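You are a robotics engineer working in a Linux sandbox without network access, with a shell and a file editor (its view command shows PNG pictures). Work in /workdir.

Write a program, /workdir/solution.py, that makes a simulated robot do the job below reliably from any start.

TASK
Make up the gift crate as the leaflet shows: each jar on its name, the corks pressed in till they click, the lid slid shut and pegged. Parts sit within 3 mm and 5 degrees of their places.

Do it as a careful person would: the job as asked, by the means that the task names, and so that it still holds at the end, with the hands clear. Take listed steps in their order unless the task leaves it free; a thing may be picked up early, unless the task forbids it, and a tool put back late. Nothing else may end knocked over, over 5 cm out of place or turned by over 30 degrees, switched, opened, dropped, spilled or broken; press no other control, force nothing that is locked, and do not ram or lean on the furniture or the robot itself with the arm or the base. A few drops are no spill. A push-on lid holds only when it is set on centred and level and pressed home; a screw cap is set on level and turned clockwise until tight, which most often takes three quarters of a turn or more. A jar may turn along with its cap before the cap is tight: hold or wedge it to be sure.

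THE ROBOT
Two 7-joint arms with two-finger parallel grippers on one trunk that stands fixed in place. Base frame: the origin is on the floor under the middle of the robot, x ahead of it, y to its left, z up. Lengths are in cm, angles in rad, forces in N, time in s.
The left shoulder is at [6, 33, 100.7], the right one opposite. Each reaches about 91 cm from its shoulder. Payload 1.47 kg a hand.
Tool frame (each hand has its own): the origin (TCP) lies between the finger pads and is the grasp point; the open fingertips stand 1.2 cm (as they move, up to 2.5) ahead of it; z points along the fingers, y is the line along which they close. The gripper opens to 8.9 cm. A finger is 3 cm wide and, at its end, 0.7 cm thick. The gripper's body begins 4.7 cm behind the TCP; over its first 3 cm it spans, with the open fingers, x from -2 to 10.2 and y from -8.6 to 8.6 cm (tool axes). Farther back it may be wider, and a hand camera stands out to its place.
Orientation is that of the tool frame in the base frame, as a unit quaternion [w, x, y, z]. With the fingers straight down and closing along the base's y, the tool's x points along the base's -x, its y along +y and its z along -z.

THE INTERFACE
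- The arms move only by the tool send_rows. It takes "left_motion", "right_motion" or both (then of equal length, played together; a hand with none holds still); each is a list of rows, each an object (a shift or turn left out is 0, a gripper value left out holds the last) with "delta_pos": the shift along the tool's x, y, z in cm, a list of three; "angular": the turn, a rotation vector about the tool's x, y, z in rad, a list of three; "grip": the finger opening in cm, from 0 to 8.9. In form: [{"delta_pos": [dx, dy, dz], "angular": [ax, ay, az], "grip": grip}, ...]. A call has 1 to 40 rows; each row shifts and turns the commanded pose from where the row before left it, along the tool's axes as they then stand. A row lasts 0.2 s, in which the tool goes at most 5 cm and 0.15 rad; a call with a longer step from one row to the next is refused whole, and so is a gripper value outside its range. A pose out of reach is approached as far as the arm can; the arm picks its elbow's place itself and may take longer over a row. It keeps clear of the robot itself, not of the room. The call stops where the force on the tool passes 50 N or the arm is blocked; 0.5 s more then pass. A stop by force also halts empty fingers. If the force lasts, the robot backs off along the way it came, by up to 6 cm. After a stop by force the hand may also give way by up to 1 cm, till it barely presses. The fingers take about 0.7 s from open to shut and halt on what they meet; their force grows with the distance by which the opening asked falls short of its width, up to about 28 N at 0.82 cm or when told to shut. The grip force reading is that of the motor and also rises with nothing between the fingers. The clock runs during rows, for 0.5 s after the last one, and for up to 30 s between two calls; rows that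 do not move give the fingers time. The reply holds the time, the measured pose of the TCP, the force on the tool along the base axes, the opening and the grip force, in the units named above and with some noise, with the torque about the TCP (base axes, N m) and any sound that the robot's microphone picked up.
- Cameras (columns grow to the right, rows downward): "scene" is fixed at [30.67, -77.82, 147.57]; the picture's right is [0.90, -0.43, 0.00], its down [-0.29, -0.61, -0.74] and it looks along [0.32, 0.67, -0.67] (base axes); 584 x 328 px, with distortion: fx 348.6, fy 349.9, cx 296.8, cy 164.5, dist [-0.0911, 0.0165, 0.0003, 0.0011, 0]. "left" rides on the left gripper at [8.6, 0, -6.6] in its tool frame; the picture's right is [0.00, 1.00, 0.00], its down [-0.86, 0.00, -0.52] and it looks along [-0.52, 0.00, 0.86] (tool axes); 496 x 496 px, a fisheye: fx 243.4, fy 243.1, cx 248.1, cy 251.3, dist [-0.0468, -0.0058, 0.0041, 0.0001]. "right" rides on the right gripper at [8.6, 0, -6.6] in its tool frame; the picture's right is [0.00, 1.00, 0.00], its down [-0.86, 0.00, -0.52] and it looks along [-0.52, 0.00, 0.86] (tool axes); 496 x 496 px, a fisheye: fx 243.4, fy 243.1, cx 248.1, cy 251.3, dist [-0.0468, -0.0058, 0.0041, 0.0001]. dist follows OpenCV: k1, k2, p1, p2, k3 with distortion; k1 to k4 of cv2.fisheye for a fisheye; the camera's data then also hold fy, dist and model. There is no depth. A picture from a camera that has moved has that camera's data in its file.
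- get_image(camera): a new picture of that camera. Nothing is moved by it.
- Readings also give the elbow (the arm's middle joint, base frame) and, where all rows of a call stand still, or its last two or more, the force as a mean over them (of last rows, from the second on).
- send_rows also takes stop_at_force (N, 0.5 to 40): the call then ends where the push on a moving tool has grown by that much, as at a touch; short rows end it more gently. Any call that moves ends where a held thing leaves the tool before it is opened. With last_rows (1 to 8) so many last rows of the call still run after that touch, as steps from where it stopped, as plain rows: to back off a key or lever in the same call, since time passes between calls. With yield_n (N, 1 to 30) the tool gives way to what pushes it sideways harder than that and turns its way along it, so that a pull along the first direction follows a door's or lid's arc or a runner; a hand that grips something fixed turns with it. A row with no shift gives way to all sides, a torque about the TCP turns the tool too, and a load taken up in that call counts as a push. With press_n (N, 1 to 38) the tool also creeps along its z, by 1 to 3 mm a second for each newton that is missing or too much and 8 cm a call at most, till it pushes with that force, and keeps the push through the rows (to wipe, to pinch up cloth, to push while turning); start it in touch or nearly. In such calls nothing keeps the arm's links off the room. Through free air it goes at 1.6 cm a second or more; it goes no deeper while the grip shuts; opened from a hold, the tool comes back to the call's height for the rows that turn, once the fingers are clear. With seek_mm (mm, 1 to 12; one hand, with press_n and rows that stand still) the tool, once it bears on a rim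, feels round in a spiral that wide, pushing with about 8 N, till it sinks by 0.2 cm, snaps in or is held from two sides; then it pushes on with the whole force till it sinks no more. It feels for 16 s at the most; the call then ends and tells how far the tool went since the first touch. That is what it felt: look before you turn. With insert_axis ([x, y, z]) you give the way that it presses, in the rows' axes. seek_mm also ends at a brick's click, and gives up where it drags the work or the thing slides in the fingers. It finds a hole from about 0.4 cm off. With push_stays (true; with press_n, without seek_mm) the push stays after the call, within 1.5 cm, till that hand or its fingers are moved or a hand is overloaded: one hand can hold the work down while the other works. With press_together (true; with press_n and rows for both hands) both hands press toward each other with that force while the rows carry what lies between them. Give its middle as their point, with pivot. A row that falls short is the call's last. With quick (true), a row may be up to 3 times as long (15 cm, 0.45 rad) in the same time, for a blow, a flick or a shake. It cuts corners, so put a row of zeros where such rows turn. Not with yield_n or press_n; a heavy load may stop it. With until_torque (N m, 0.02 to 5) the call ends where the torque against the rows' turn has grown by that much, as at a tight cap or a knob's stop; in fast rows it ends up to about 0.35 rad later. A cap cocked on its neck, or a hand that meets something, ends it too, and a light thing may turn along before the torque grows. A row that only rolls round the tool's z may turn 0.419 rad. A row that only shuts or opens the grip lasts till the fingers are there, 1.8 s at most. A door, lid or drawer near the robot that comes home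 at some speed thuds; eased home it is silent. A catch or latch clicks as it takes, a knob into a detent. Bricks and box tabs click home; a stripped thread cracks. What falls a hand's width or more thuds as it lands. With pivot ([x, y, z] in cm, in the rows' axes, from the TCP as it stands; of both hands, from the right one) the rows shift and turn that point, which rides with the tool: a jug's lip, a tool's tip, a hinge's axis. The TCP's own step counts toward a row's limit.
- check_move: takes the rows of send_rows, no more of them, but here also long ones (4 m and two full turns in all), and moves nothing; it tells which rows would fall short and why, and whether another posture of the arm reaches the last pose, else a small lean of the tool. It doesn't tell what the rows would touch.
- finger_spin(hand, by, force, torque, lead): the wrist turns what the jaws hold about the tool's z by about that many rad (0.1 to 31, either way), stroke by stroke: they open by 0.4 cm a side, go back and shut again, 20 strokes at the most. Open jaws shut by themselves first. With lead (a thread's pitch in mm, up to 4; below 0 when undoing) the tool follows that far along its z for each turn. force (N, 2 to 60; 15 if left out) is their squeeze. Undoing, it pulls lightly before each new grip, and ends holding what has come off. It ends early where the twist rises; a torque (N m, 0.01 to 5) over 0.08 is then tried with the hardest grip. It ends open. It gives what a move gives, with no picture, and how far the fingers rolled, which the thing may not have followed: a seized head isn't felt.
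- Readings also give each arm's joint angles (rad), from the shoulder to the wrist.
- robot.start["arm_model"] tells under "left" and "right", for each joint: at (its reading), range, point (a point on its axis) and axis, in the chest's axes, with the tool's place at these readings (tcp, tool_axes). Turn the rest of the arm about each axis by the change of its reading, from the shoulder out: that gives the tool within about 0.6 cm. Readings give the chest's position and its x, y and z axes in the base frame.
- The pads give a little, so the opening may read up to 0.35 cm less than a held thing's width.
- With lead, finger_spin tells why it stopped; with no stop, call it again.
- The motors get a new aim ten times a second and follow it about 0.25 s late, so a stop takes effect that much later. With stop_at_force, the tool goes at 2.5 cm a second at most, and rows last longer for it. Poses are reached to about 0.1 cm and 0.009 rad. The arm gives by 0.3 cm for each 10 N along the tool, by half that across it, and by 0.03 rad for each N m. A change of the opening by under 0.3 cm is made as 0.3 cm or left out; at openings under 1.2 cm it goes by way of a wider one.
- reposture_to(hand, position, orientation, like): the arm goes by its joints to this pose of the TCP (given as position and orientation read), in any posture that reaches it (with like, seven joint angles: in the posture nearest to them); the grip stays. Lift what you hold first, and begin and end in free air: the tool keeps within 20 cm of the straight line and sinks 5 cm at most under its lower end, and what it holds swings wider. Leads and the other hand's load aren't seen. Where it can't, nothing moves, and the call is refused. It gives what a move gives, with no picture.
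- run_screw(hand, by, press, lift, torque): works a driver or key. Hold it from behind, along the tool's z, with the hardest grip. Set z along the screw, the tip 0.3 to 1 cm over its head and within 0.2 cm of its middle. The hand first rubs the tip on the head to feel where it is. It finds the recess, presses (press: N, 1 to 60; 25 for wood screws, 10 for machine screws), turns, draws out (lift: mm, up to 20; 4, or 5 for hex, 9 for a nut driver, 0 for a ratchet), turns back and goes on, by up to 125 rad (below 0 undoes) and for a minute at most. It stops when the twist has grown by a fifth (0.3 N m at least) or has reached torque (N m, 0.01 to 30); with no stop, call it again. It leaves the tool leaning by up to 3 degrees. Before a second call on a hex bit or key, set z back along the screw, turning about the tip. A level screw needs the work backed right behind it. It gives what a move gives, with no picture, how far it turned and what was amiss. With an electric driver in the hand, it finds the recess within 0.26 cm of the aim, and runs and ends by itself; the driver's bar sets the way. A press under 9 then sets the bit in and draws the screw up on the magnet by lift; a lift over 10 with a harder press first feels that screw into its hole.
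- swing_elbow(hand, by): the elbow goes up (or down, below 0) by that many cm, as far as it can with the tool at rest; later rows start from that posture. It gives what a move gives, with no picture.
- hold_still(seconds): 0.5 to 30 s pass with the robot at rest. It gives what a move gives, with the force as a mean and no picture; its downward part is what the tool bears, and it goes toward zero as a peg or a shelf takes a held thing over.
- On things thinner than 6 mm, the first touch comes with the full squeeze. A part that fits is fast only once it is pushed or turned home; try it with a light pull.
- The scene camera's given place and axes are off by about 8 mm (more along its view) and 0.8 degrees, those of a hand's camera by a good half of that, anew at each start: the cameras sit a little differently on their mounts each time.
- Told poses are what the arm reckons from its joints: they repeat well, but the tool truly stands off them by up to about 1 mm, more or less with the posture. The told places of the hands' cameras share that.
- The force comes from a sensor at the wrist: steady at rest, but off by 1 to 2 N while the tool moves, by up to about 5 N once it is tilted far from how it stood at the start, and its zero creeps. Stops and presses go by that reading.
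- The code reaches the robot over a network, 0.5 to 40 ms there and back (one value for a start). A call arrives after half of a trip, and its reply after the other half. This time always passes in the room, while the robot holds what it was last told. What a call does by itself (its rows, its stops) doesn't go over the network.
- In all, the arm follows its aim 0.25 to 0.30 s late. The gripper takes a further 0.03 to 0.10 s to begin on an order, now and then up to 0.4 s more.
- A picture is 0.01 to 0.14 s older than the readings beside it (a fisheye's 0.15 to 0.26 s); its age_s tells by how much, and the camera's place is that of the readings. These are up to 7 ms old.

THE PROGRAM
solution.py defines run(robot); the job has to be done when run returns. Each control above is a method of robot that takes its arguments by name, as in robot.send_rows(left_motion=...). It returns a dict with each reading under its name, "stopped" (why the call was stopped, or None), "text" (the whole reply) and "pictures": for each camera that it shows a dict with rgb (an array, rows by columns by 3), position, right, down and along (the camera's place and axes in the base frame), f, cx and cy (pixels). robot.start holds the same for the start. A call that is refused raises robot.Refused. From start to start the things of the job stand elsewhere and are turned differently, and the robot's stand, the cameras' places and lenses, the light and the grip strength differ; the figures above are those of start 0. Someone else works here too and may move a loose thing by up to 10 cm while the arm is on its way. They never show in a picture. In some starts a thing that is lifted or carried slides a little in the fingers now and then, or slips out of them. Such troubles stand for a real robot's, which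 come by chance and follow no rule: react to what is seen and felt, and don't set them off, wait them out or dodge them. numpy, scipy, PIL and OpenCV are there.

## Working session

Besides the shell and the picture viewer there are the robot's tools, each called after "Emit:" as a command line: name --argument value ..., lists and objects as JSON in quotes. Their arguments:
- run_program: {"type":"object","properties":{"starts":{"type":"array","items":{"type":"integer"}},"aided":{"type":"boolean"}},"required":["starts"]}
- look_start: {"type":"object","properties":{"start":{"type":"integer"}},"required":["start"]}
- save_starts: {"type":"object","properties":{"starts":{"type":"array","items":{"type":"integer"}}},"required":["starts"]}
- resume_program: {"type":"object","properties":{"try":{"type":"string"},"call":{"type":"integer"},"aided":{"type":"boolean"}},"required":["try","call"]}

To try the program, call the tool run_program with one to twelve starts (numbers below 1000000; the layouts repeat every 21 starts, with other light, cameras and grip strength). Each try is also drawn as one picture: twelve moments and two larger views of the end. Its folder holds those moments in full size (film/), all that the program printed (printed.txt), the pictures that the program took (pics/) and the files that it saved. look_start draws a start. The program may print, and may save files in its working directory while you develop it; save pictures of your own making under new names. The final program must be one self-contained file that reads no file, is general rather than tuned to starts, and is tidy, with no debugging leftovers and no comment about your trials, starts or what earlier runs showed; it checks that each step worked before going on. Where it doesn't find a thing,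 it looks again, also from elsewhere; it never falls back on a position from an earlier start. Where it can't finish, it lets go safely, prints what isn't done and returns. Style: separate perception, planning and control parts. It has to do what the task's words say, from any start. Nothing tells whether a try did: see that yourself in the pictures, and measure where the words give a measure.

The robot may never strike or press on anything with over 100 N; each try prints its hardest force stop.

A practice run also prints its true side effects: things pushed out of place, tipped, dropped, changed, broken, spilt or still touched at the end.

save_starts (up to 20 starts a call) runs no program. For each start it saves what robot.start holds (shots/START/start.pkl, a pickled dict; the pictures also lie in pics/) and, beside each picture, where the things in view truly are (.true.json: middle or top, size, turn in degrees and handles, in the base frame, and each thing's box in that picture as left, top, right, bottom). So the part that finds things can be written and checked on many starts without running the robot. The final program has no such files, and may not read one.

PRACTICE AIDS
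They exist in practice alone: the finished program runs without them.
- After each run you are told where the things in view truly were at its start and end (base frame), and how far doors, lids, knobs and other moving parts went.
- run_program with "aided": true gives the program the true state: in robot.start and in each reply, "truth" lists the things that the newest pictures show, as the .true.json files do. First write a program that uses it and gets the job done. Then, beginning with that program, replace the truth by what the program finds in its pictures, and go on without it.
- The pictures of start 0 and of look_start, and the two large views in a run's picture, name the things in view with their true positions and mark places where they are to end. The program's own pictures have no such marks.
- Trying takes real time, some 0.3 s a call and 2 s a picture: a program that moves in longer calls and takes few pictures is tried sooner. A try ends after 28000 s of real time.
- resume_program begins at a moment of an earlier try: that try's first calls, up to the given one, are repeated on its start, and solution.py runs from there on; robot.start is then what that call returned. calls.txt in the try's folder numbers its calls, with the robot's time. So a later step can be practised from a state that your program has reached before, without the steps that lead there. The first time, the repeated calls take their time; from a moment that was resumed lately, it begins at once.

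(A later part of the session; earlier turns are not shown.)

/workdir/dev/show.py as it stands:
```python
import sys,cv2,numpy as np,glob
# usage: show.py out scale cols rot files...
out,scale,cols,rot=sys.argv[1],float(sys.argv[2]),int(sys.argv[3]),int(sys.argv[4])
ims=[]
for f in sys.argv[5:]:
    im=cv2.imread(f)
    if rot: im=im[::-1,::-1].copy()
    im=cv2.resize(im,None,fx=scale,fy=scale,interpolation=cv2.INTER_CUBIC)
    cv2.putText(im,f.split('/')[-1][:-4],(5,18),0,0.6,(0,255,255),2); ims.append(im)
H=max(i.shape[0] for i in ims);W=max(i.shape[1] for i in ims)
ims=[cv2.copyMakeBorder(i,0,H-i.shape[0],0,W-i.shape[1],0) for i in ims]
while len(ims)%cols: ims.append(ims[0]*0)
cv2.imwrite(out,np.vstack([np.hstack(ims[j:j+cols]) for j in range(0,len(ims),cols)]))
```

View /workdir/v/a.png

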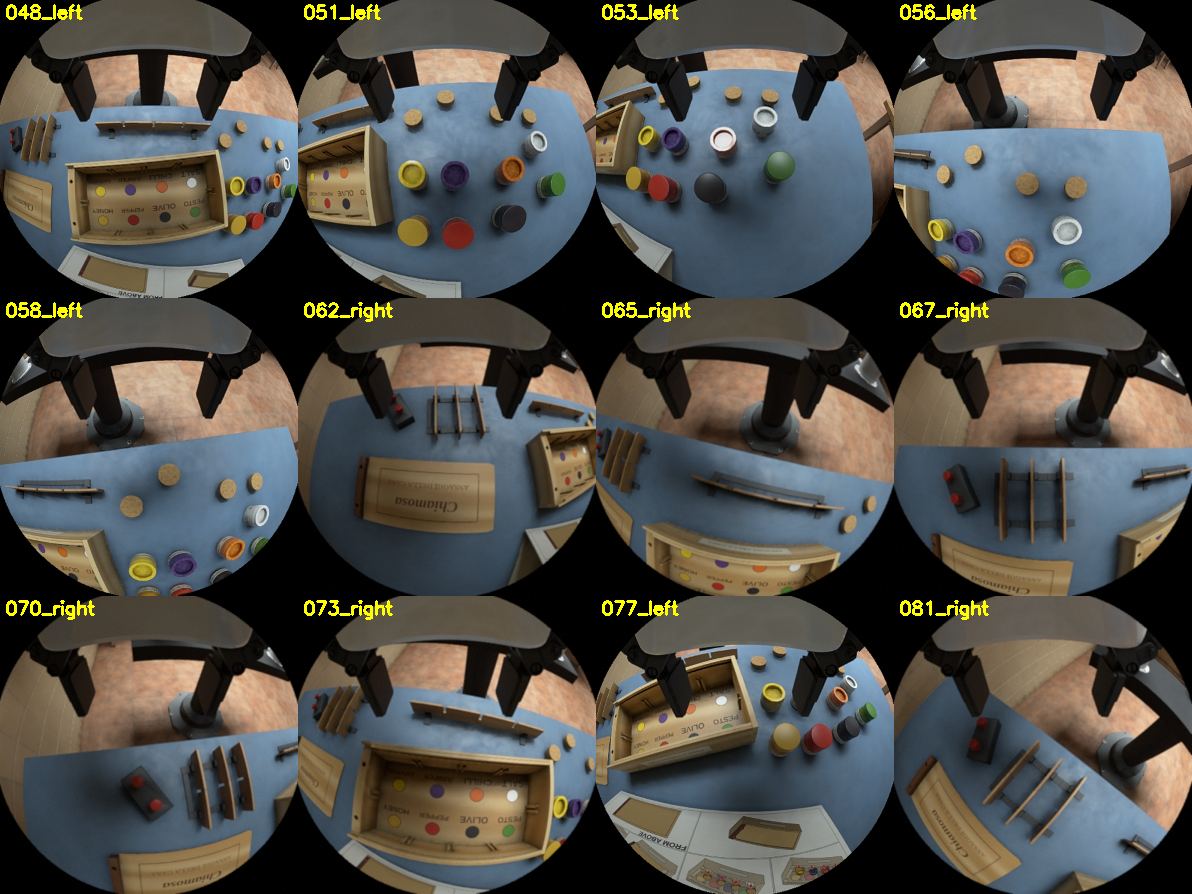

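```bash
cd /workdir; ls src; ls dev; wc -l src/*; cat src/2*.py src/30*.py
```

```text
00_head.py
10_geometry.py
20_kit.py
30_perception.py
33_fallen.py
35_scene.py
40_planning.py
45_rescue.py
50_control.py
55_survey.py
60_job.py
b.sh
ba.py
base.py
cal0.pkl
cals.pkl
cam.py
cases.py
collect.py
collect2.py
common.py
cv.py
drags.py
drop.py
e1.py
e2.py
ed.py
force.py
jerr.py
jerr2.py
jerr3.py
jerr4.py
l.sh
lib.py
lint.py
log.py
m1.py
m2.py
mkcases.py
mont.py
nudge.py
pv.py
rs.py
s.sh
s2.sh
show.py
skip.py
t.py
t_cal.py
t_crate.py
t_crate2.py
t_crate3.py
t_det.py
t_fall.py
t_ov.py
t_plan.py
t_seek.py
t_surv.py
topng.py
w1.py
w2.py
w3.py
    15 src/00_head.py
   231 src/10_geometry.py
   281 src/20_kit.py
   364 src/30_perception.py
   196 src/33_fallen.py
   134 src/35_scene.py
   404 src/40_planning.py
   123 src/45_rescue.py
   204 src/50_control.py
   142 src/55_survey.py
   479 src/60_job.py
  2573 total


# ======================================================================================
# The kit: shapes and colours of its parts, each in a frame under its middle
# ======================================================================================

TABLE_TOP, TABLE_EDGE = 74.0, 50.0
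TABLE_RGB = np.array([86.0, 109.0, 132.0])
# Colour under the light that gives the table TABLE_RGB, and the spread of its tone.
COLOURS = {
    "table": (TABLE_RGB, (0.10, 0.10, 1.2)),
    "wood": ((150, 126, 84), (0.16, 0.25, 1.0)),
    "plywood": ((156, 124, 80), (0.08, 0.12, 0.9)),
    "label": ((140, 140, 134), (0.10, 0.14, 1.0)),
    "cork": ((140, 113, 77), (0.12, 0.18, 0.7)),
    "bar": ((84, 57, 41), (0.13, 0.16, 0.5)),
    "hole": ((30, 24, 18), (0.30, 0.40, 0.5)),
    "pesto": ((71, 116, 50), (0.20, 0.35, 0.9)),
    "olive": ((45, 44, 47), (0.08, 0.09, 0.35)),
    "pepper": ((133, 42, 33), (0.25, 0.25, 0.9)),
    "honey": ((170, 143, 56), (0.12, 0.28, 0.7)),
    "salt": ((176, 182, 184), (0.07, 0.08, 0.33)),
    "chilli": ((160, 96, 40), (0.18, 0.35, 0.8)),
    "juniper": ((60, 48, 86), (0.16, 0.22, 0.8)),
    "saffron": ((168, 150, 44), (0.12, 0.35, 0.8)),
}
BACK_ROW = ("pesto", "olive", "pepper", "honey")
FRONT_ROW = ("salt", "chilli", "juniper", "saffron")

# The crate's x runs towards its low end, where the lid goes in; its y points to the back.
PITCH = 6.4
FLOOR, RIM, SILL = 0.6, 7.4, 6.3
GUIDE_TOP = 4.5
CELLS = {name: np.array([PITCH * (i - 1.5), y, FLOOR])
         for row, y in ((BACK_ROW, PITCH / 2), (FRONT_ROW, -PITCH / 2)) for i, name in enumerate(row)}
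HOLES = [np.array([13.6, y, SILL]) for y in (4.0, -4.0)]
DIVIDER_HEIGHT, STAND_LIFT = 3.6, 0.4
LID_PLATE, BAR_X, BAR_TOP = 0.42, 12.76, 1.93
CAPPED_HEIGHT, OPEN_HEIGHT = 5.3, 4.2
CORK_RADIUS, CORK_PLUG, CORK_HEIGHT = 1.76, 0.75, 1.9
PEG_SHANK, PEG_HEIGHT = 3.1, 4.5
ACROSS, END_TO_END, FACE_TO_FACE = ring(1.0, 0.0, 24), np.array([UP, -UP]), np.array([(0, 1, 0), (0, -1, 0)], float)


class Outline:
    """The silhouette of a convex set of points; it may be known to show one colour against another."""

    def __init__(self, points, inside=None, outside="table", spot=False):
        self.points, self.spot = np.asarray(points, float), spot
        self.colours = (inside, outside) if inside else None

    def trace(self, eye, spacing):
        """Points on the silhouette seen from the eye, and the way it runs at each."""
        ahead = unit(self.points.mean(0) - eye)
        across = unit(np.cross(ahead, [0.31, 0.57, 0.76]))
        rays = self.points - eye
        flat = rays @ np.stack([across, np.cross(ahead, across)], 1) / np.maximum(rays @ ahead, 1e-3)[:, None]
        loop = self.points[ConvexHull(flat, qhull_options="QJ").vertices]
        return sample_segments(loop, np.roll(loop, -1, 0), spacing)


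class Edges:
    """The border of a flat upward face, given anticlockwise from above, with sides left out."""

    spot = False

    def __init__(self, corners, z, inside, outside="table", sides=None):
        loop = np.c_[corners, np.full(len(corners), z)]
        sides = list(range(len(loop))) if sides is None else list(sides)
        self.starts, self.ends = loop[sides], np.roll(loop, -1, 0)[sides]
        self.colours = (inside, outside)

    def trace(self, eye, spacing):
        points, ways = sample_segments(self.starts, self.ends, spacing)
        return points, -ways


def sample_segments(starts, ends, spacing):
    lengths = np.linalg.norm(ends - starts, axis=1)
    bounds = np.r_[0, np.cumsum(lengths)]
    count = max(16, int(bounds[-1] / spacing))
    at = (np.arange(count) + 0.5) * bounds[-1] / count
    index = np.searchsorted(bounds, at) - 1
    ways = unit(ends - starts)[index]
    return starts[index] + ways * (at - bounds[index])[:, None], ways


def rectangle(xs, ys):
    return np.array([(xs[0], ys[0]), (xs[1], ys[0]), (xs[1], ys[1]), (xs[0], ys[1])], float)


def lathe(*profile):
    return np.vstack([ring(radius, z) for radius, z in profile])


class Sketch:
    """A rough drawing of a part, for seeking it in any pose: dabs of its colours and strokes along its edges.

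    A dab is (point, normal, area, colour), a stroke (point, way, length, normal on one side, on the other).
    """

    def __init__(self, dabs, strokes, hull):
        self.dabs, self.normals, self.areas, colours = (np.array(column) for column in zip(*dabs))
        self.palette, self.colours = np.unique(colours, return_inverse=True)
        self.strokes, self.ways, self.lengths, *self.sides = (np.array(column, float) for column in zip(*strokes))
        self.hull, self.middle = hull, (hull.min(0) + hull.max(0)) / 2


def lathe_sketch(profile, colours):
    """A round part, given from the middle of its foot to that of its top, as drawn from its x side."""
    corners = np.array([(radius, 0.0, z) for radius, z in profile])
    middles, ways = (corners[1:] + corners[:-1]) / 2, np.diff(corners, axis=0)
    lengths, normals = np.linalg.norm(ways, axis=1), np.cross((0.0, 1.0, 0.0), unit(ways))
    dabs, strokes = [], []
    for spin in map(turn_z, np.radians(np.arange(0, 360, 40))):
        dabs += [(spin @ p, spin @ n, length * p[0], colour)
                 for p, n, length, colour in zip(middles, normals, lengths, colours)
                 if (spin @ n)[0] > 0.3 or abs(n[2]) > 0.5]
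        strokes += [(spin @ p, spin[:, 1], 0.7 * p[0], spin @ a, spin @ b)
                    for p, a, b in zip(corners[1:], normals, normals[1:])
                    if spin[0, 0] > 0 or abs(a[2]) + abs(b[2]) > 0.5]
    for spin, (p, way, length) in product(map(turn_z, (np.pi / 2, -np.pi / 2)), zip(middles, ways, lengths)):
        if way[2] > 0.7:
            strokes += [(spin @ (p + k * way), spin @ unit(way), length, (1, 0, 0), (1, 0, 0)) for k in (-0.25, 0.25)]
    return Sketch(dabs, strokes, np.vstack([ring(radius, z, 12) for radius, z in profile[1:-1]]))


def divider_sketch(half, slots, slot_zs):
    faces = FACE_TO_FACE
    xs = np.linspace(1 - half, half - 1, 2 * int(half / 2))
    dabs = [((x, 0, z), normal, 1.0, "plywood") for x, z, normal in product(xs, (0.7, 2.9), faces)]
    strokes = [((x, 0, z), (1, 0, 0), 2.0, *faces) for x, z in product(xs, (0, DIVIDER_HEIGHT))]
    strokes += [((x, 0, z), UP, 2.0, *faces) for x, z in product((-half, half), (0.7, 1.8, 2.9))]
    strokes += [((x + dx, 0, z), UP, 0.7, *faces)
                for x, dx, z in product(slots, (-0.2, 0.2), np.linspace(*slot_zs, 4)[1:3])]
    hull = np.vstack([line((-half, y, z), (half, y, z), 0.8) for y, z in product((-0.15, 0.15), (0, DIVIDER_HEIGHT))])
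    return Sketch(dabs, strokes, hull)


def lid_sketch():
    xs, ys = np.linspace(-11.5, 10.0, 6), np.linspace(-5.0, 5.0, 3)
    dabs = [((x, y, LID_PLATE), UP, 1.0, "wood") for x, y in product(xs, ys)]
    dabs += [((BAR_X, y, BAR_TOP), UP, 3.0, "bar") for y in ys]
    strokes = [((x, y, LID_PLATE), (1, 0, 0), 1.0, UP, UP) for x, y in product(xs, (-6.75, 6.75))]
    strokes += [((x, y, z), (0, 1, 0), 1.0, UP, UP)
                for (x, z), y in product(((-13.55, LID_PLATE), (12.0, BAR_TOP), (13.6, BAR_TOP)), ys)]
    hull = [(x, y, 0.0) for x, y in product(np.linspace(-13.6, 13.6, 18), np.linspace(-6.75, 6.75, 9))]
    return Sketch(dabs, strokes, np.vstack([hull, line((BAR_X, -6.25, BAR_TOP), (BAR_X, 6.25, BAR_TOP), 3.0)]))


class Shape:
    """A kind of part: its colour, plan and heights for the search, its contours and its solids.

    The contours show from above while it stands; the silhouette shows from any side and on any ground.
    A part that may fall has a sketch to be sought by and pinches to be picked up by, each given as
    (cost, point between the pads, lines to close along, width there, how far the tips may go past the point).
    """

    def __init__(self, colour, plan, heights, contours, solids, silhouette=None, stand=(), min_score=0.5):
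        self.colour, self.plan, self.heights, self.min_score = colour, np.array(plan, float), heights, min_score
        self.contours, self.silhouette, self.solids = contours, silhouette or contours, solids
        self.sketch, self.pinches, self.slots = None, [], ()
        self.slope = 0.0    # of its axis as it lies on a level top
        self.stand, self.lift = stand, STAND_LIFT if stand else 0.0
        self.round = len(plan) > 8
        self.radius = float(np.linalg.norm(self.plan, axis=1).max())
        self.width = float(np.ptp(self.plan, axis=0).min())
        corners = np.c_[self.plan, np.zeros(len(plan))]
        self.underside = np.vstack([line(corners[k - 1], corners[k], 0.5)[1:] for k in range(len(plan))])

    @property
    def hull(self):
        return self.sketch.hull if self.sketch else self.underside


def name_dots():
    return [Outline(ring(1.1, 0) + CELLS[name] + (0, 0.8, 0), name, "wood", spot=True) for name in CELLS]


def crate_shape():
    outer, inner = rectangle((-13.6, 14.4), (-7.2, 7.2)), rectangle((-12.8, 12.0), (-6.4, 6.4))
    contours = [Edges(outer, RIM, "wood", sides=(0, 2, 3)),
                Edges(inner[::-1], RIM, "wood", "hole", sides=(0, 2, 3)),
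                Edges(rectangle((12.8, 14.4), (-6.2, 6.2)), SILL, "wood", sides=(1,)),
                Edges(rectangle((12.8, 14.4), (-6.2, 6.2)), SILL, "wood", "hole", sides=(3,))]
    contours += [Outline(ring(0.36, 0) + hole, "hole", "wood", spot=True) for hole in HOLES]
    solids = [Solid.box((-13.6, 14.4), (-7.2, 7.2), (0, FLOOR)),
              Solid.box((-13.6, -12.8), (-7.2, 7.2), (0, RIM)),
              Solid.box((12.8, 14.4), (-7.2, 7.2), (0, SILL)),
              Solid.box((-13.6, 14.4), (6.4, 7.2), (0, RIM)),
              Solid.box((-13.6, 14.4), (-7.2, -6.4), (0, RIM))]
    for s in (-1, 1):
        solids += [Solid.box((x - 0.6, x + 0.6), (s * 5.6, s * 6.4), (0, GUIDE_TOP)) for x in (-PITCH, 0, PITCH)]
        solids += [Solid.box((s * 12.0, s * 12.8), (-0.6, 0.6), (0, GUIDE_TOP)),
                   Solid.box((-13.2, 14.4), (s * 6.4, s * 6.8), (SILL, SILL + 0.5))]
    return Shape("wood", outer, (0, RIM), contours + name_dots(), solids, min_score=0.28)


def divider_shape(length, clips_at, slots, slot_zs):
    half, top = length / 2, DIVIDER_HEIGHT
    side = [(-half, 0), (half, 0), (half, top - 0.3), (half - 0.3, top), (0.3 - half, top), (-half, top - 0.3)]
    points = [(x, y, z) for x, z in side for y in (-0.15, 0.15)]
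    stand = [Solid.box((x - 0.6, x + 0.6), (-y, y), (-STAND_LIFT, z))
             for x in (-clips_at, clips_at) for y, z in ((2.25, 0.0), (0.9, 1.05))]
    stand.append(Solid.box((-clips_at, clips_at), (-2.25, -1.2), (-STAND_LIFT, 0.0)))
    shape = Shape("wood", rectangle((-half, half), (-0.15, 0.15)), (0, top), [Outline(points, "wood")],
                  [Solid.box((-half, half), (-0.15, 0.15), (0, top))], [Outline(points)], stand, 0.38)
    shape.sketch = divider_sketch(half, slots, slot_zs)
    shape.slots = np.array([(x, 0.0, z) for x, z in product(slots, np.linspace(*slot_zs, 8)[1:-1])])
    for x in np.linspace(1.2 - half, half - 1.2, 2 * int(half) - 1):
        shape.pinches += [(0.05 * abs(x), (x, 0, top / 2), END_TO_END, top, (0.8, 0.45, 0.2))]
        shape.pinches += [(0.05 * abs(x), (x, 0, z), FACE_TO_FACE, 0.3, (0.6,)) for z in (0.7, top - 0.7)]
    return shape


def jar_shape(name):
    if name in BACK_ROW:
        top, radius, rings = CAPPED_HEIGHT, 2.08, [ring(2.08, CAPPED_HEIGHT - 0.11)]
    else:
        top, radius, rings = OPEN_HEIGHT, 2.02, [ring(2.0, OPEN_HEIGHT - 0.06), ring(1.46, OPEN_HEIGHT - 0.2)]
    body = np.vstack([lathe((1.95, 0.0), (2.1, 0.3), (2.1, 3.0)), rings[0]])
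    shape = Shape(name, ring(radius, 0, 24)[:, :2], (2.2, top), [Outline(points) for points in rings],
                  [Solid.cylinder(2.1, (0, top))], [Outline(body)] + [Outline(points) for points in rings])
    mouth = [(1.46, top)] if name in FRONT_ROW else []
    profile = [(0, 0), (2.05, 0), (2.1, 0.5), (2.1, 1.9), (radius, top), *mouth, (0, top)]
    shape.sketch = lathe_sketch(profile, [name, name, "label", name, name, name])
    shape.pinches = [(0.2 * z, (0, 0, z), ACROSS, 4.1, (1.2, 0.6, 0.0, -0.4)) for z in (0.8, top / 2, top - 0.8)]
    shape.pinches += [(1.2, (0, 0, top / 2), END_TO_END, top, (0.6, -0.3, -1.1, -1.35))]
    return shape


def cork_shape():
    top = ring(CORK_RADIUS, CORK_HEIGHT)
    head = np.vstack([ring(CORK_RADIUS, CORK_PLUG), top])
    plug = lathe((1.35, 0.0), (1.42, CORK_PLUG))
    solids = [Solid.cylinder(CORK_RADIUS, (CORK_PLUG, CORK_HEIGHT)), Solid.cylinder(1.4, (0, CORK_PLUG))]
    shape = Shape("cork", top[::2, :2], (CORK_PLUG, CORK_HEIGHT), [Outline(top)], solids,
                  [Outline(head), Outline(top), Outline(plug)], min_score=0.6)
    profile = [(0, 0), (1.35, 0), (1.42, CORK_PLUG), (CORK_RADIUS, CORK_PLUG),
               (CORK_RADIUS, CORK_HEIGHT), (0, CORK_HEIGHT)]
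    shape.sketch = lathe_sketch(profile, ["cork"] * 5)
    shape.pinches = [(0.0, (0, 0, 1.35), ACROSS, 2 * CORK_RADIUS, (0.9, 0.4, 0.0)),
                     (0.5, (0, 0, CORK_HEIGHT / 2), END_TO_END, CORK_HEIGHT, (0.8, 0.0, -0.6))]
    return shape


def lid_shape():
    plate = [(-13.53, 6.4), (-13.53, -6.4), (-12.7, -6.72), (11.95, -6.72), (11.95, 6.72), (-12.7, 6.72)]
    contours = [Edges(plate, LID_PLATE, "wood", sides=(0, 2, 4)),
                Edges(plate, LID_PLATE, "wood", "bar", sides=(3,)),
                Edges(rectangle((12.0, 13.6), (-6.3, 6.3)), BAR_TOP, "bar", sides=(0, 1, 2)),
                Edges(rectangle((-10.35, 8.74), (-4.53, 4.53)), LID_PLATE, "wood", "wood")]
    contours += [Outline(ring(0.36, BAR_TOP) + (BAR_X, hole[1], 0), "hole", "bar", spot=True) for hole in HOLES]
    solids = [Solid.box((-13.6, 12.0), (-6.75, 6.75), (0, LID_PLATE)),
              Solid.box((12.0, 13.6), (-6.25, 6.25), (0, BAR_TOP))]
    shape = Shape("wood", rectangle((-13.6, 13.9), (-6.75, 6.75)), (0, LID_PLATE), contours, solids)
    shape.sketch = lid_sketch()
    return shape


def peg_shape():
    head = lathe((0.8, PEG_SHANK), (0.8, PEG_HEIGHT - 0.12), (0.7, PEG_HEIGHT))
    shank = lathe((0.15, 0.0), (0.25, 0.25), (0.25, PEG_SHANK))
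    solids = [Solid.cylinder(0.8, (PEG_SHANK, PEG_HEIGHT)), Solid.cylinder(0.25, (0, PEG_SHANK))]
    shape = Shape("pepper", ring(0.8, 0, 16)[:, :2], (PEG_SHANK, PEG_HEIGHT), [Outline(head)], solids,
< truncated lines 340-432 >
...) if angle < width + solid.size_from(self.eye.p)]

    def likeness(self, colour):
        """How like a colour each pixel is, from 0 to 1."""
        rgb, spread = COLOURS[colour]
        off = (self.tone - tone_of(rgb)) / np.array(spread, np.float32)
        return np.exp(-0.25 * (off ** 2).sum(-1) ** 1.5)

    def lookup(self, image, pixels):
        count = pixels.size // 2
        table = np.zeros((count // 512 + 1, 512, 2), np.float32)
        table.reshape(-1, 2)[:count] = pixels.reshape(-1, 2)
        values = cv2.remap(image, table, None, cv2.INTER_LINEAR).reshape(-1, *image.shape[2:])
        return values[:count].reshape(pixels.shape[:-1] + image.shape[2:])

    def sample(self, image, points):
        return self.lookup(image, self.project(points))


def search(view, shape, base, centre, reach, yaws=(0.0,), count=1, blockers=()):
    """The likeliest upright places of a shape standing at height base, as (score, frame)."""
    low, high = base + np.array(shape.heights)
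    cell = 0.1 if np.ptp(shape.plan, axis=0).min() < 5 else 0.2
    half = reach + shape.radius + 5.0
    axis = np.arange(-half, half, cell)
    ground = np.stack(np.broadcast_arrays(centre[0] + axis[:, None], centre[1] + axis, high), -1)
    coarse = ground[::3, ::3]
    seen = np.kron(view.sees(coarse, blockers, 0.3), np.ones((3, 3)))[:len(axis), :len(axis)].astype(np.float32)
    own = view.sample(view.likeness(shape.colour), ground)
    contrast = ndimage.gaussian_filter(own - view.sample(view.likeness("table"), ground), 0.8)

    stride = 2 if shape.radius < 13 else 3
    near = np.hypot(axis[:, None], axis) <= reach
    if cell < 0.2:
        near &= ndimage.maximum_filter(own * seen, 3 + 2 * int(shape.width / 0.25)) > 0.4
    seeds = ground[::stride, ::stride, :2][near[::stride, ::stride]].astype(np.float32)
    if not len(seeds):
        return []

    rim, normals = plan_samples(shape.plan)
    inset = min(0.45, np.ptp(shape.plan, axis=0).min() / 2)
    eye, shrink = view.eye.p[:2], (view.eye.p[2] - high) / (view.eye.p[2] - low)
    scores = []
    for yaw in yaws:
        r = turn_z(yaw)[:2, :2]
        top, outward = seeds[:, None] + rim @ r.T, normals @ r.T
        slide = (eye - top) * (1 - shrink)
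        edge = top + slide * ((slide * outward).sum(-1, keepdims=True) > 0)
        inner, outer = (tuple(np.moveaxis(np.clip((edge + outward * step - ground[0, 0, :2]) / cell + 0.5,
                                                  0, len(axis) - 1).astype(int), -1, 0)) for step in (-inset, 0.4))
        weight = seen[inner] * seen[outer]
        scores.append((weight * (contrast[inner] - contrast[outer])).sum(1) / (1.4 * weight.sum(1) + 0.6 * len(rim)))
    best, which = np.max(scores, 0), np.argmax(scores, 0)
    found = []
    while len(found) < count and best.max() > 0:
        k = best.argmax()
        frame = Frame.upright(*seeds[k], base, yaws[which[k]])
        found.append((float(best[k]), frame))
        offsets = np.abs((seeds - seeds[k]) @ frame.R[:2, :2])
        best = np.where((offsets < np.ptp(shape.plan, axis=0) * 0.7 + (0, 1.2 * (not shape.round))).all(1), 0, best)
    return found


def plan_samples(plan):
    """Points along a plan's border with their outward normals; short sides get several too."""
    points, normals = [], []
    for a, b in zip(plan, np.roll(plan, -1, 0)):
        count = 1 if len(plan) > 8 else max(4, int(np.linalg.norm(b - a) / 1.8))
        points += [a + (b - a) * (k + 0.5) / count for k in range(count)]
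        normals += [unit(b - a)[::-1] * (1, -1)] * count
    return np.array(points), np.array(normals)


class Matches:
    """Contour points of a shape in one view, each with the edge found across it."""

    def __init__(self, view, shape, frame, reach, blockers=(), contours=None):
        self.view = view
        eye = frame.local(view.eye.p)
        hiders = list(blockers) + [solid.placed(frame).grown(-0.24 if shape.round else -0.14) for solid in shape.solids]
        parts = [(np.zeros((0, 3)), np.zeros((0, 2)), np.zeros((0, 2)), np.zeros(0))]
        for contour in contours or shape.contours:
            points, ways = contour.trace(eye, min(0.45, shape.radius / 8))
            world = frame(points)
            seen = view.sees(world + 0.05 * unit(view.eye.p - world), hiders)
            if seen.sum() < (0.8 * len(points) if contour.spot else 1):
                continue
            pixels = view.project(world[seen])
            along = unit(view.project(frame(points[seen] + 0.02 * ways[seen])) - pixels)
            normals = along[:, ::-1] * (1, -1)
            offsets, strength = find_edges(view, pixels, normals, contour.colours, reach)
            if contour.spot and reach < 4:
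                offsets -= np.median(offsets)
            parts.append((points[seen], pixels + normals * offsets[:, None], normals, strength))
        self.points, self.targets, self.normals, strength = (np.concatenate(column) for column in zip(*parts))
        self.weights = np.clip(strength / 6.0, 0.0, 1.0)

    def misses(self, frame):
        """Distance in pixels of each contour point from its edge."""
        return ((self.view.project(frame(self.points)) - self.targets) * self.normals).sum(1)

    def agreeing(self, frame):
        return (np.abs(self.misses(frame)) < 1.3) & (self.weights > 0.4)


def find_edges(view, pixels, normals, colours, reach):
    """Where along each normal the picture changes most from the inner to the outer colour, and how sharply.

    Without colours any sharp change counts, as shadows and glare turn the contrast either way.
    With the same colour on both sides it is a thin dark line that is sought.
    """
    steps = np.arange(-reach - 3, reach + 3.1, 0.5)
    across = pixels[:, None] + normals[:, None] * steps[:, None]
    profile = sum(view.lookup(view.rgb, across + normals[:, None, ::-1] * (k, -k)) for k in (-1.2, 0, 1.2)) / 3
    slope = -2 * ndimage.gaussian_filter1d(profile, 1.8, axis=1, order=1)
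    if colours is None:
        drop = np.linalg.norm(slope, axis=-1) * 70 / (profile.mean((1, 2))[:, None] + 40) - 2.0
    elif colours[0] == colours[1]:
        drop = 8 * ndimage.gaussian_filter1d(profile.mean(-1), 2.0, axis=1, order=2)
    else:
        inside, outside = (np.array(COLOURS[name][0], float) for name in colours)
        change = unit(inside - outside)
        if colours[1] == "table":
            change = unit(change - 0.75 * (change @ unit(outside)) * unit(outside))
        drop = slope @ change
    favoured = np.minimum(drop, 0.3 * drop + 8) * np.exp(-0.5 * (steps / (1.2 * reach)) ** 2)
    k, rows = favoured[:, 6:-6].argmax(1) + 6, np.arange(len(pixels))
    k += np.argmax([drop[rows, k + j] for j in range(-2, 3)], 0) - 2
    a, b, c = (drop[rows, k + j] for j in (-1, 0, 1))
    peak = (b >= a) & (b >= c)
    return steps[k] + 0.25 * np.where(peak, (a - c) / np.minimum(a - 2 * b + c, -1e-6), 0), b * peak


def snap(view, contours, frame, about, spans, blockers=()):
    """Tries a grid of shifts and turns, and gives the pose that lays the contours on the sharpest edges.

    A span is (axis, reach, step): axes 0-2 shift and 3-5 turn, along and about `about`.
    """
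    traces = [contour.trace(frame.local(view.eye.p), 0.3) for contour in contours]
    points, ways = (np.vstack(column) for column in zip(*traces))
    seen = view.sees(frame(points), blockers)
    if seen.sum() < 8:
        return frame
    points, ways = frame(points[seen]), ways[seen] @ frame.R.T
    normals = unit(view.project(points + 0.02 * ways) - view.project(points))[:, ::-1] * (1, -1)
    axes, reaches, _ = (list(column) for column in zip(*spans))
    grid = np.array(list(product(*(np.arange(-reach, 1.01 * reach, step) for _, reach, step in spans))))
    steps = np.zeros((len(grid), 6))
    steps[:, axes] = grid
    scores = []
    for part in np.array_split(steps, 1 + len(steps) // 4000):
        pixels = view.project(about(turned(about.local(points), turn(part[:, 3:])) + part[:, None, :3]))
        inner, outer = (view.lookup(view.smooth, pixels + side * normals) for side in (-1.0, 1.0))
        sharpness = np.linalg.norm(inner - outer, axis=-1) / ((inner + outer).mean(-1) + 80)
        scores.append(np.minimum(sharpness, 0.1 + 0.1 * sharpness).mean(1))
    best = (np.concatenate(scores) * (1 - 0.1 * ((grid / reaches) ** 2).sum(1))).argmax()
    return about.nudged(steps[best]) @ about.inverse() @ frame


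class Fit:
    """A shape's pose fitted to the edges in views, moving only along the given freedoms.

    A freedom is (axis, spread): axes 0-2 shift and 3-5 turn it, about and along `about`.
    """

    def __init__(self, views, shape, frame, freedoms, blockers=(), reaches=(9, 5, 3, 2), about=None, contours=None):
        about = about or Frame(frame.p)
        axes, spreads = (np.array(column) for column in zip(*freedoms))
        rest = about.inverse() @ frame

        def posed(x):
            step = np.zeros(6)
            step[axes] = x
            return about.nudged(step) @ rest

        def residuals(x):
            pose = posed(x)
            return np.concatenate([m.misses(pose) * m.weights for m in matches] + [x / spreads])

        x = np.zeros(len(axes))
        for reach in reaches:
            matches = [Matches(view, shape, posed(x), reach, blockers, contours) for view in views]
            result = least_squares(residuals, x, loss="cauchy", f_scale=max(0.6, reach / 4), x_scale=spreads / 10,
                                   max_nfev=15)
            x = result.x
        self.frame = posed(x)
        agreeing = np.concatenate([m.agreeing(self.frame) for m in matches])
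        self.count, self.hidden = int(agreeing.sum()), len(agreeing) < 14
        self.share = self.count / max(len(agreeing), 1)
        rows = result.jac[np.r_[agreeing, np.ones(len(axes), bool)]]
        self.doubt = np.sqrt(np.diag(np.linalg.pinv(rows.T @ rows)))


def sliding(shape):
    """The freedoms of a shape that stands on something level."""
    return [(0, 2.0), (1, 2.0)] + ([] if shape.round else [(5, 0.3)])


def fit_standing(view, shape, frame, reach, blockers=()):
    """Fits a thing that rests on something level, within about `reach` of the frame."""
    if frame.tilt > 0.01 and shape is not LID:
        return Fit([view], shape, frame, [(0, 0.3), (1, 0.3), (5, 0.03)], blockers, (4, 2),
                   Frame(frame(shape.sketch.middle)), shape.silhouette)
    if shape.round:
        frame = snap(view, shape.contours, frame, Frame(frame.p), [(0, reach, 0.07), (1, reach, 0.07)], blockers)
        return Fit([view], shape, frame, sliding(shape), blockers, (2, 2))
    starts = [frame]
    if shape in (CRATE, LID):    # their long sides fit just as well when they are off lengthwise
        slid = snap(view, shape.contours, frame, frame, [(0, 2.1, 0.07)], blockers)
        starts = [slid] if np.linalg.norm(slid.p - frame.p) < 0.2 else [frame, slid]
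    return max((Fit([view], shape, start, sliding(shape), blockers) for start in starts), key=lambda fit: fit.count)


def fit_held(view, shape, frame, tool, blockers):
    """Fits a thing between the fingers, where it can only slide along the pads and swivel on them."""
    spans = [(0, 0.96, 0.12), (2, 1.32, 0.12), (4, 0.21, min(0.03, 0.15 / shape.radius))]
    frame = snap(view, shape.silhouette, frame, tool, spans, blockers)
    return Fit([view], shape, frame, [(0, 0.5), (2, 0.5), (4, 0.1)], blockers, (3, 2), tool, shape.silhouette)


def fit_floating(view, frame):
    """Fits the crate with the freedoms that take up a camera's unknown mount error."""
    freedoms = sliding(CRATE) + [(2, 1.5), (3, 0.03), (4, 0.03)]
    fits = [Fit([view], CRATE, frame.raised(dz), freedoms, (), (20, 12, 6, 3, 2)) for dz in (0.0, -0.8, 0.8)]
    return max(fits, key=lambda fit: fit.count)


def calibrate(views, frames, table=None):
    """The camera's mount error and the crate's frame, from the name dots seen from several sides.

    Also gives the share of the dots' edges that agree, which is low if the crate moved meanwhile.
    The table's height, where it has been felt, steadies the result.
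    """
    dots = name_dots()
    x = np.r_[views[0].mount_error, frames[0].p, frames[0].yaw]

    def residuals(x):
        for view in views:
            view.remount(x[:6])
        crate = Frame.upright(*x[6:])
        felt = np.full(25, 0.0 if table is None else (x[8] - table) / 0.05)
        return np.concatenate([m.misses(crate) * m.weights for m in matches] + [x[:3] / 0.7, x[3:6] / 0.008, felt])

    for reach in (3, 2, 2):
        matches = [Matches(view, CRATE, frame, reach, contours=dots) for view, frame in zip(views, frames)]
        x = least_squares(residuals, x, loss="soft_l1", f_scale=0.5, x_scale="jac").x
        residuals(x)
        frames = [Frame.upright(*x[6:])] * len(views)
    share = min((m.agreeing(frames[0]).sum() / max(len(m.points), 48) for m in matches))
    return x[:6], frames[0], share


def find_leaflet(view):
    """The frame of the leaflet's foot: the near border of the large white patch behind the kit."""
    xs, ys = np.arange(70, 115, 0.25), np.arange(-55, 55, 0.25)
    ground = np.stack(np.broadcast_arrays(xs[:, None], ys, TABLE_TOP), -1)
    tone = view.sample(view.tone, ground) - tone_of(COLOURS["salt"][0])
    white = (np.abs(tone[..., :2]).max(-1) < 0.12) & (tone[..., 2] > -0.3)
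    patches, count = ndimage.label(ndimage.binary_closing(white, iterations=2))
    if not count:
        return None
    points = ground[patches == 1 + np.bincount(patches.ravel())[1:].argmax()][:, None, :2].astype(np.float32)
    corners = cv2.approxPolyDP(cv2.convexHull(points), 0.7, True)[:, 0]
    sides = np.roll(corners, -1, 0) - corners
    k = sides[:, 1].argmin()
    if not 34 < np.linalg.norm(sides[k]) < 50:
        return None
    return Frame.upright(*(corners[k] + sides[k] / 2), TABLE_TOP, heading(sides[k]))


def jar_colour(view, frame, shape):
    """Which jar it is that stands there, by the rim of its top, which glare seldom reaches."""
    rim = frame(ring(1.7, shape.heights[1]))
    name = max(JARS, key=lambda name: view.sample(view.likeness(name), rim).mean())
    if name not in ("honey", "saffron"):
        return name
    tone = view.sample(view.tone, frame(np.vstack([ring(radius, OPEN_HEIGHT + 0.5, 24) for radius in (0.4, 0.8, 1.2)])))
    shading = np.subtract(*np.percentile(tone[:, 2], (85, 15)))
    hollow = (min(shading, 0.3) - 0.13) / 0.07 > (np.median(tone[:, 0]) - 0.14) / 0.025
    return "saffron" if hollow else "honey"


def is_gone(view, shape, frame, blockers):
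    """Whether the view shows bare table where a thing should be."""
    rim, normals = plan_samples(shape.plan)
    points = frame(np.c_[rim - 0.4 * normals, np.full(len(rim), min(shape.heights[1], 5.3) - 0.3)])
    seen = view.sees(points, blockers, 0.4)
    return seen.sum() >= 8 and (view.sample(view.likeness("table"), points[seen]) > 0.5).mean() > 0.35
```

```bash
cd /workdir; P=runs/047_start107/pics; python dev/show.py v/a.png 0.6 4 1 $P/363_left.png $P/365_left.png $P/377_left.png $P/379_left.png $P/381_left.png $P/383_left.png $P/386_left.png $P/388_left.png $P/390_left.png $P/392_left.png $P/394_left.png $P/396_left.png; sed -n '355,385p' runs/047_start107/calls.txt | tr '\n' ';'
```

```text
355 771.0 s send_rows;356 771.1 s get_image;357 774.9 s send_rows;358 774.9 s get_image;359 778.7 s send_rows;360 778.7 s get_image;361 797.5 s send_rows;362 797.5 s get_image;363 801.7 s send_rows;364 801.8 s get_image;365 806.0 s send_rows;366 806.0 s get_image;367 810.9 s send_rows;368 810.9 s get_image;369 829.8 s send_rows;370 829.8 s get_image;371 834.0 s send_rows;372 834.0 s get_image;373 838.0 s send_rows;374 838.0 s get_image;375 841.9 s send_rows;376 841.9 s get_image;377 858.6 s send_rows;378 862.0 s send_rows;379 862.0 s get_image;380 865.6 s send_rows;381 865.6 s get_image;382 869.4 s send_rows;383 869.4 s get_image;384 873.4 s send_rows;385 873.5 s get_image;
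```

View /workdir/v/a.png

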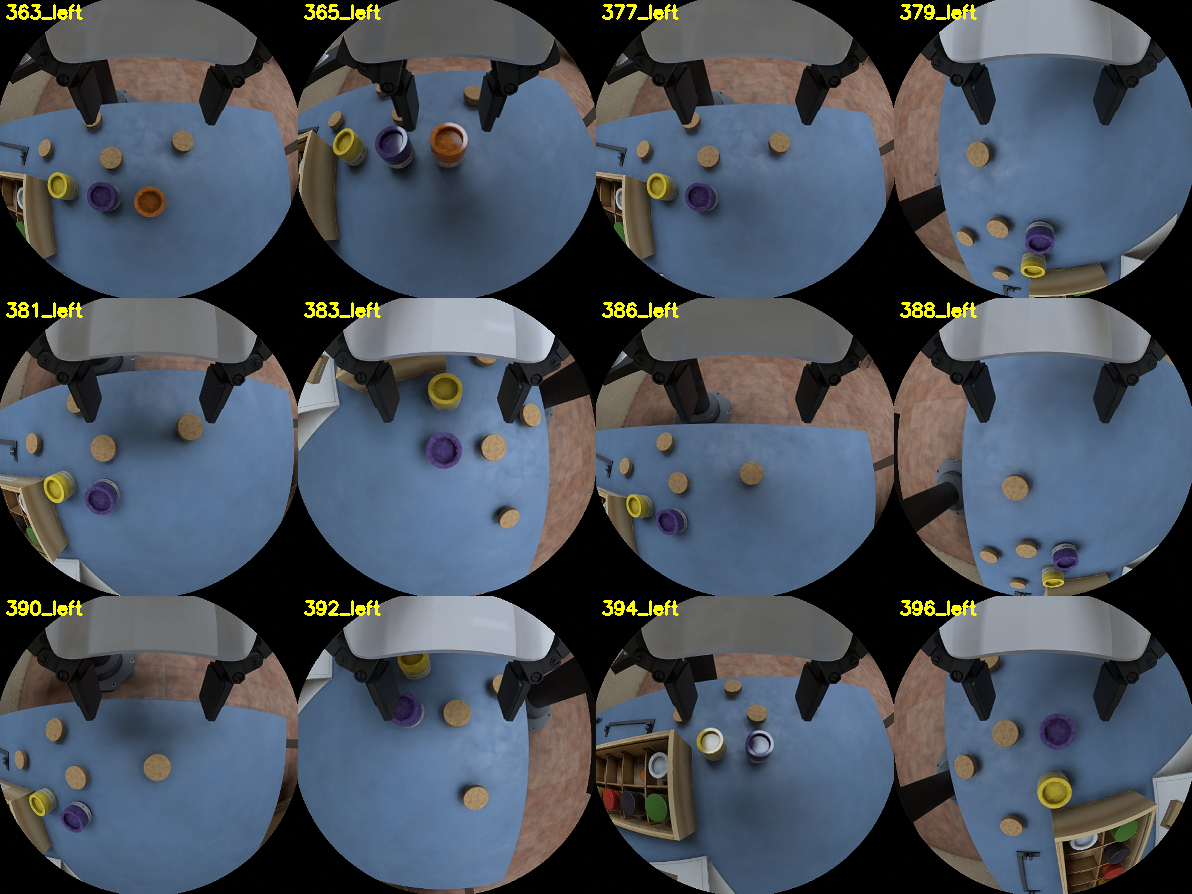

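```bash
cd /workdir; sed -n 1,75p src/30_perception.py; tail -22 src/20_kit.py; cat runs/047_start112/pics/067_right.json; echo; cat dev/t_surv.py; cat dev/lib.py | head -40
```

```text
# ======================================================================================
# Perception
# ======================================================================================

LENS_AXES = np.array([[0.0, -0.85617, -0.5167], [1.0, 0.0, 0.0], [0.0, -0.5167, 0.85617]])


def tone_of(rgb):
    """Two hue ratios and the brightness, all logarithmic."""
    log = np.log(np.asarray(rgb, np.float32) + 12.0)
    return np.stack([log[..., 0] - log[..., 1], log[..., 2] - log[..., 1], log.mean(-1)], -1)


class View:
    """A hand camera's picture, balanced on the table's colour, and where it was taken from."""

    def __init__(self, picture, tcp, opening, mount_error):
        axes = np.stack([picture["right"], picture["down"], picture["along"]], 1)
        self.tool = Frame(tcp, Rotation.from_matrix(axes @ LENS_AXES.T).as_matrix())
        self.focal = np.array([picture["f"], picture["fy"]])
        self.centre = np.array([picture["cx"], picture["cy"]])
        self.dist = np.array(picture["dist"], float)
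        self.opening = opening
        self.remount(mount_error)
        self.rgb = self.balanced(np.asarray(picture["rgb"], np.float32))
        self.smooth = cv2.GaussianBlur(self.rgb, (0, 0), 0.8)
        self.tone = tone_of(self.smooth)

    def remount(self, mount_error):
        self.mount_error = np.array(mount_error)
        self.eye = self.tool @ Frame(LENS, LENS_AXES).nudged(mount_error)

    @staticmethod
    def balanced(rgb):
        red, green, blue = np.moveaxis(rgb, -1, 0)
        table = (blue > 1.2 * red) & (blue > 1.05 * green) & (green > 1.05 * red) & (blue > 55)
        if table.sum() < 1500:
            return rgb
        return rgb * (TABLE_RGB / np.median(rgb[table], 0)).astype(np.float32)

    def spread(self, angle):
        a2, k = angle * angle, self.dist
        return 1 + a2 * (k[0] + a2 * (k[1] + a2 * (k[2] + a2 * k[3])))

    def project(self, points):
        q = self.eye.local(points)
        radius = np.hypot(q[..., 0], q[..., 1]) + 1e-9
        angle = np.minimum(np.arctan2(radius, q[..., 2]), 1.6)
        return q[..., :2] * (angle * self.spread(angle) / radius)[..., None] * self.focal + self.centre

    def rays(self):
        """The direction that each pixel looks in."""
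        flat = (np.stack(np.meshgrid(*map(np.arange, self.rgb.shape[1::-1])), -1) - self.centre) / self.focal
        angle = radius = np.linalg.norm(flat, axis=-1, keepdims=True) + 1e-9
        for _ in range(4):
            angle = radius / self.spread(angle)
        return np.dstack([flat * np.sin(angle) / radius, np.cos(angle)]) @ self.eye.R.T

    def sees(self, points, blockers=(), margin=0.1):
        """Which points are inside the picture and clear of the gripper and of the blockers."""
        middle = (np.array(self.rgb.shape[1::-1]) - 1) / 2
        seen = np.linalg.norm(self.project(points) - middle, axis=-1) < middle[0] - 10
        seen &= self.eye.local(points)[..., 2] > 0
        gripper = [solid.placed(self.tool).grown(margin) for solid in gripper_solids(self.opening)]
        for solid in gripper + self.between(blockers, points):
            seen[seen] = solid.entry(self.eye.p, points[seen] - self.eye.p) >= 1
        return seen

    def between(self, solids, points):
        """Those of the solids that may stand between the camera and the points."""
        rays = unit(points.reshape(-1, 3) - self.eye.p)
        ahead = unit(rays.mean(0))
        width = np.arccos(np.clip((rays @ ahead).min(), -1, 1))

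def peg_shape():
    head = lathe((0.8, PEG_SHANK), (0.8, PEG_HEIGHT - 0.12), (0.7, PEG_HEIGHT))
    shank = lathe((0.15, 0.0), (0.25, 0.25), (0.25, PEG_SHANK))
    solids = [Solid.cylinder(0.8, (PEG_SHANK, PEG_HEIGHT)), Solid.cylinder(0.25, (0, PEG_SHANK))]
    shape = Shape("pepper", ring(0.8, 0, 16)[:, :2], (PEG_SHANK, PEG_HEIGHT), [Outline(head)], solids,
                  [Outline(head), Outline(shank)], [Solid.cylinder(2.9, (-STAND_LIFT, 2.0))], 0.42)
    profile = [(0, 0), (0.25, 0), (0.25, PEG_SHANK), (0.8, PEG_SHANK), (0.8, PEG_HEIGHT), (0, PEG_HEIGHT)]
    shape.sketch, shape.slope = lathe_sketch(profile, ["wood"] * 2 + ["pepper"] * 3), 0.155
    shape.pinches = [(0.0, (0, 0, 1.3), ACROSS, 0.5, (0.8, 0.45, 0.25)), (0.5, (0, 0, 3.8), ACROSS, 1.6, (0.6, 0.2))]
    return shape


def leaflet_solids():
    """The leaflet leans back from its foot; x runs along the foot and y away from the robot."""
    return [Solid.box((-22.0, 22.0), (0.47 * z - 0.5, 18.0), (z, z + 1.5)) for z in np.arange(0.0, 27.0, 1.5)]


CRATE, LID, CORK, PEG = crate_shape(), lid_shape(), cork_shape(), peg_shape()
LONG_DIVIDER = divider_shape(25.5, 9.4, (-PITCH, 0.0, PITCH), (1.8, DIVIDER_HEIGHT))
SHORT_DIVIDER = divider_shape(12.7, 3.9, (0.0,), (0.0, 1.8))
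JARS = {name: jar_shape(name) for name in CELLS}
{"position": [57.97, -32.03, 97.95], "right": [0.0071, -1.0, -0.0055], "down": [-0.9326, -0.0086, 0.3608], "along": [-0.3608, 0.0026, -0.9326], "f": 243.4, "cx": 248.1, "cy": 251.3, "fy": 243.1, "dist": [-0.0468, -0.0058, 0.0041, 0.0001], "model": "fisheye", "age_s": 0.169}
# replays the survey pictures of runs through spot(); compares with truth
exec(open('/workdir/dev/lib.py').read())
for run in sys.argv[1:]:
    D=load(run); out=[]
    for d in D:
        if 'survey' not in d['where'] or 'find' not in d['where']: continue
        v=V(d); sc=Scene(); c=S(d).crate; sc.crate=sc.add('crate',CRATE,c.frame)
        for t in d['truth']:
            if t['name']=='sliding lid' and np.linalg.norm(v.eye.p[:2]-t['centre'][:2])<14:
                r=sc.spot(v,LID,np.r_[v.eye.p[:2],74],17,-np.pi/2+np.radians(np.arange(-45,46,2.5)))
                out.append(str((r[0].p-t['centre'])[:2].round(1)) if r else 'none')
    print(run,' '.join(out[:4]))
import glob,pickle,time,sys
for _f in sorted(glob.glob('/workdir/src/*.py')): exec(compile(open(_f).read(),_f,'exec'))
np.set_printoptions(precision=3,suppress=True,linewidth=170)
def mkview(d,err=np.zeros(6)): return View(d['pic'],d['read'][d['side']+'_position'],d['read'][d['side']+'_grip_width'],err)
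def truth(d,name):
    T=d['truth'] if isinstance(d['truth'],list) else d['truth']['things']
    return [t for t in T if t['name']==name]
def draw(view,items,scale=2,blockers=(),mask=False,crop=None):
    im=cv2.resize(np.clip(view.rgb*1.3,0,255).astype(np.uint8),None,fx=scale,fy=scale,interpolation=cv2.INTER_CUBIC)
    pts=[]
    for shape,frame in items:
        m=Matches(view,shape,frame,2,blockers); ok=m.agreeing(frame); uv=(view.project(frame(m.points))+0.5)*scale-0.5; pts.append(uv)
        for p,o in zip(uv,ok): cv2.circle(im,tuple(np.round(p*8).astype(int)),8,(0,255,0) if o else (255,0,255),-1,cv2.LINE_AA,3)
    if mask:
        for s in gripper_solids(view.opening):
            c=s.placed(view.tool).corners()
            for i in range(8):
                for j in (1,2,4):
                    if not i&j: cv2.polylines(im,[np.round((view.project(line(c[i],c[i|j],0.5))+.5)*scale).astype(np.int32)],False,(0,255,255),1)
    if crop is not None:
        c=np.round((view.project(crop[0])+.5)*scale).astype(int); r=crop[1]
        im=np.pad(im,((r,r),(r,r),(0,0)))[max(c[1],0):max(c[1],0)+2*r,max(c[0],0):max(c[0],0)+2*r]
    return im
def sheet(f,ims,cols):
    H=max(i.shape[0] for i in ims);W=max(i.shape[1] for i in ims)
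    ims=[np.pad(i,((0,H-i.shape[0]),(0,W-i.shape[1]),(0,0))) for i in ims]
    while len(ims)%cols: ims.append(ims[0]*0)
    cv2.imwrite(f,np.ascontiguousarray(np.vstack([np.hstack(ims[j:j+cols]) for j in range(0,len(ims),cols)])[...,::-1]))
def load(run):
    if not run.startswith('runs/'): run=sorted(glob.glob(f'runs/*{run}'))[-1]
    out=[]
    with open(run+'/data.pkl','rb') as f:
        while True:
            try: out.append(pickle.load(f))
            except EOFError: return out
def V(d):
    pic=dict(d['pic']); pic['rgb']=cv2.imdecode(pic['rgb'],1); return View(pic,d['p'],d['opening'],d['err'])
def shape_of(n): return {'crate':CRATE,'cork':CORK,'lid':LID,'long divider':LONG_DIVIDER,'short divider':SHORT_DIVIDER,'peg':PEG}.get(n) or JARS[n.split()[0]]
def S(d):
    sc=Scene(); st=d.get('state')
```

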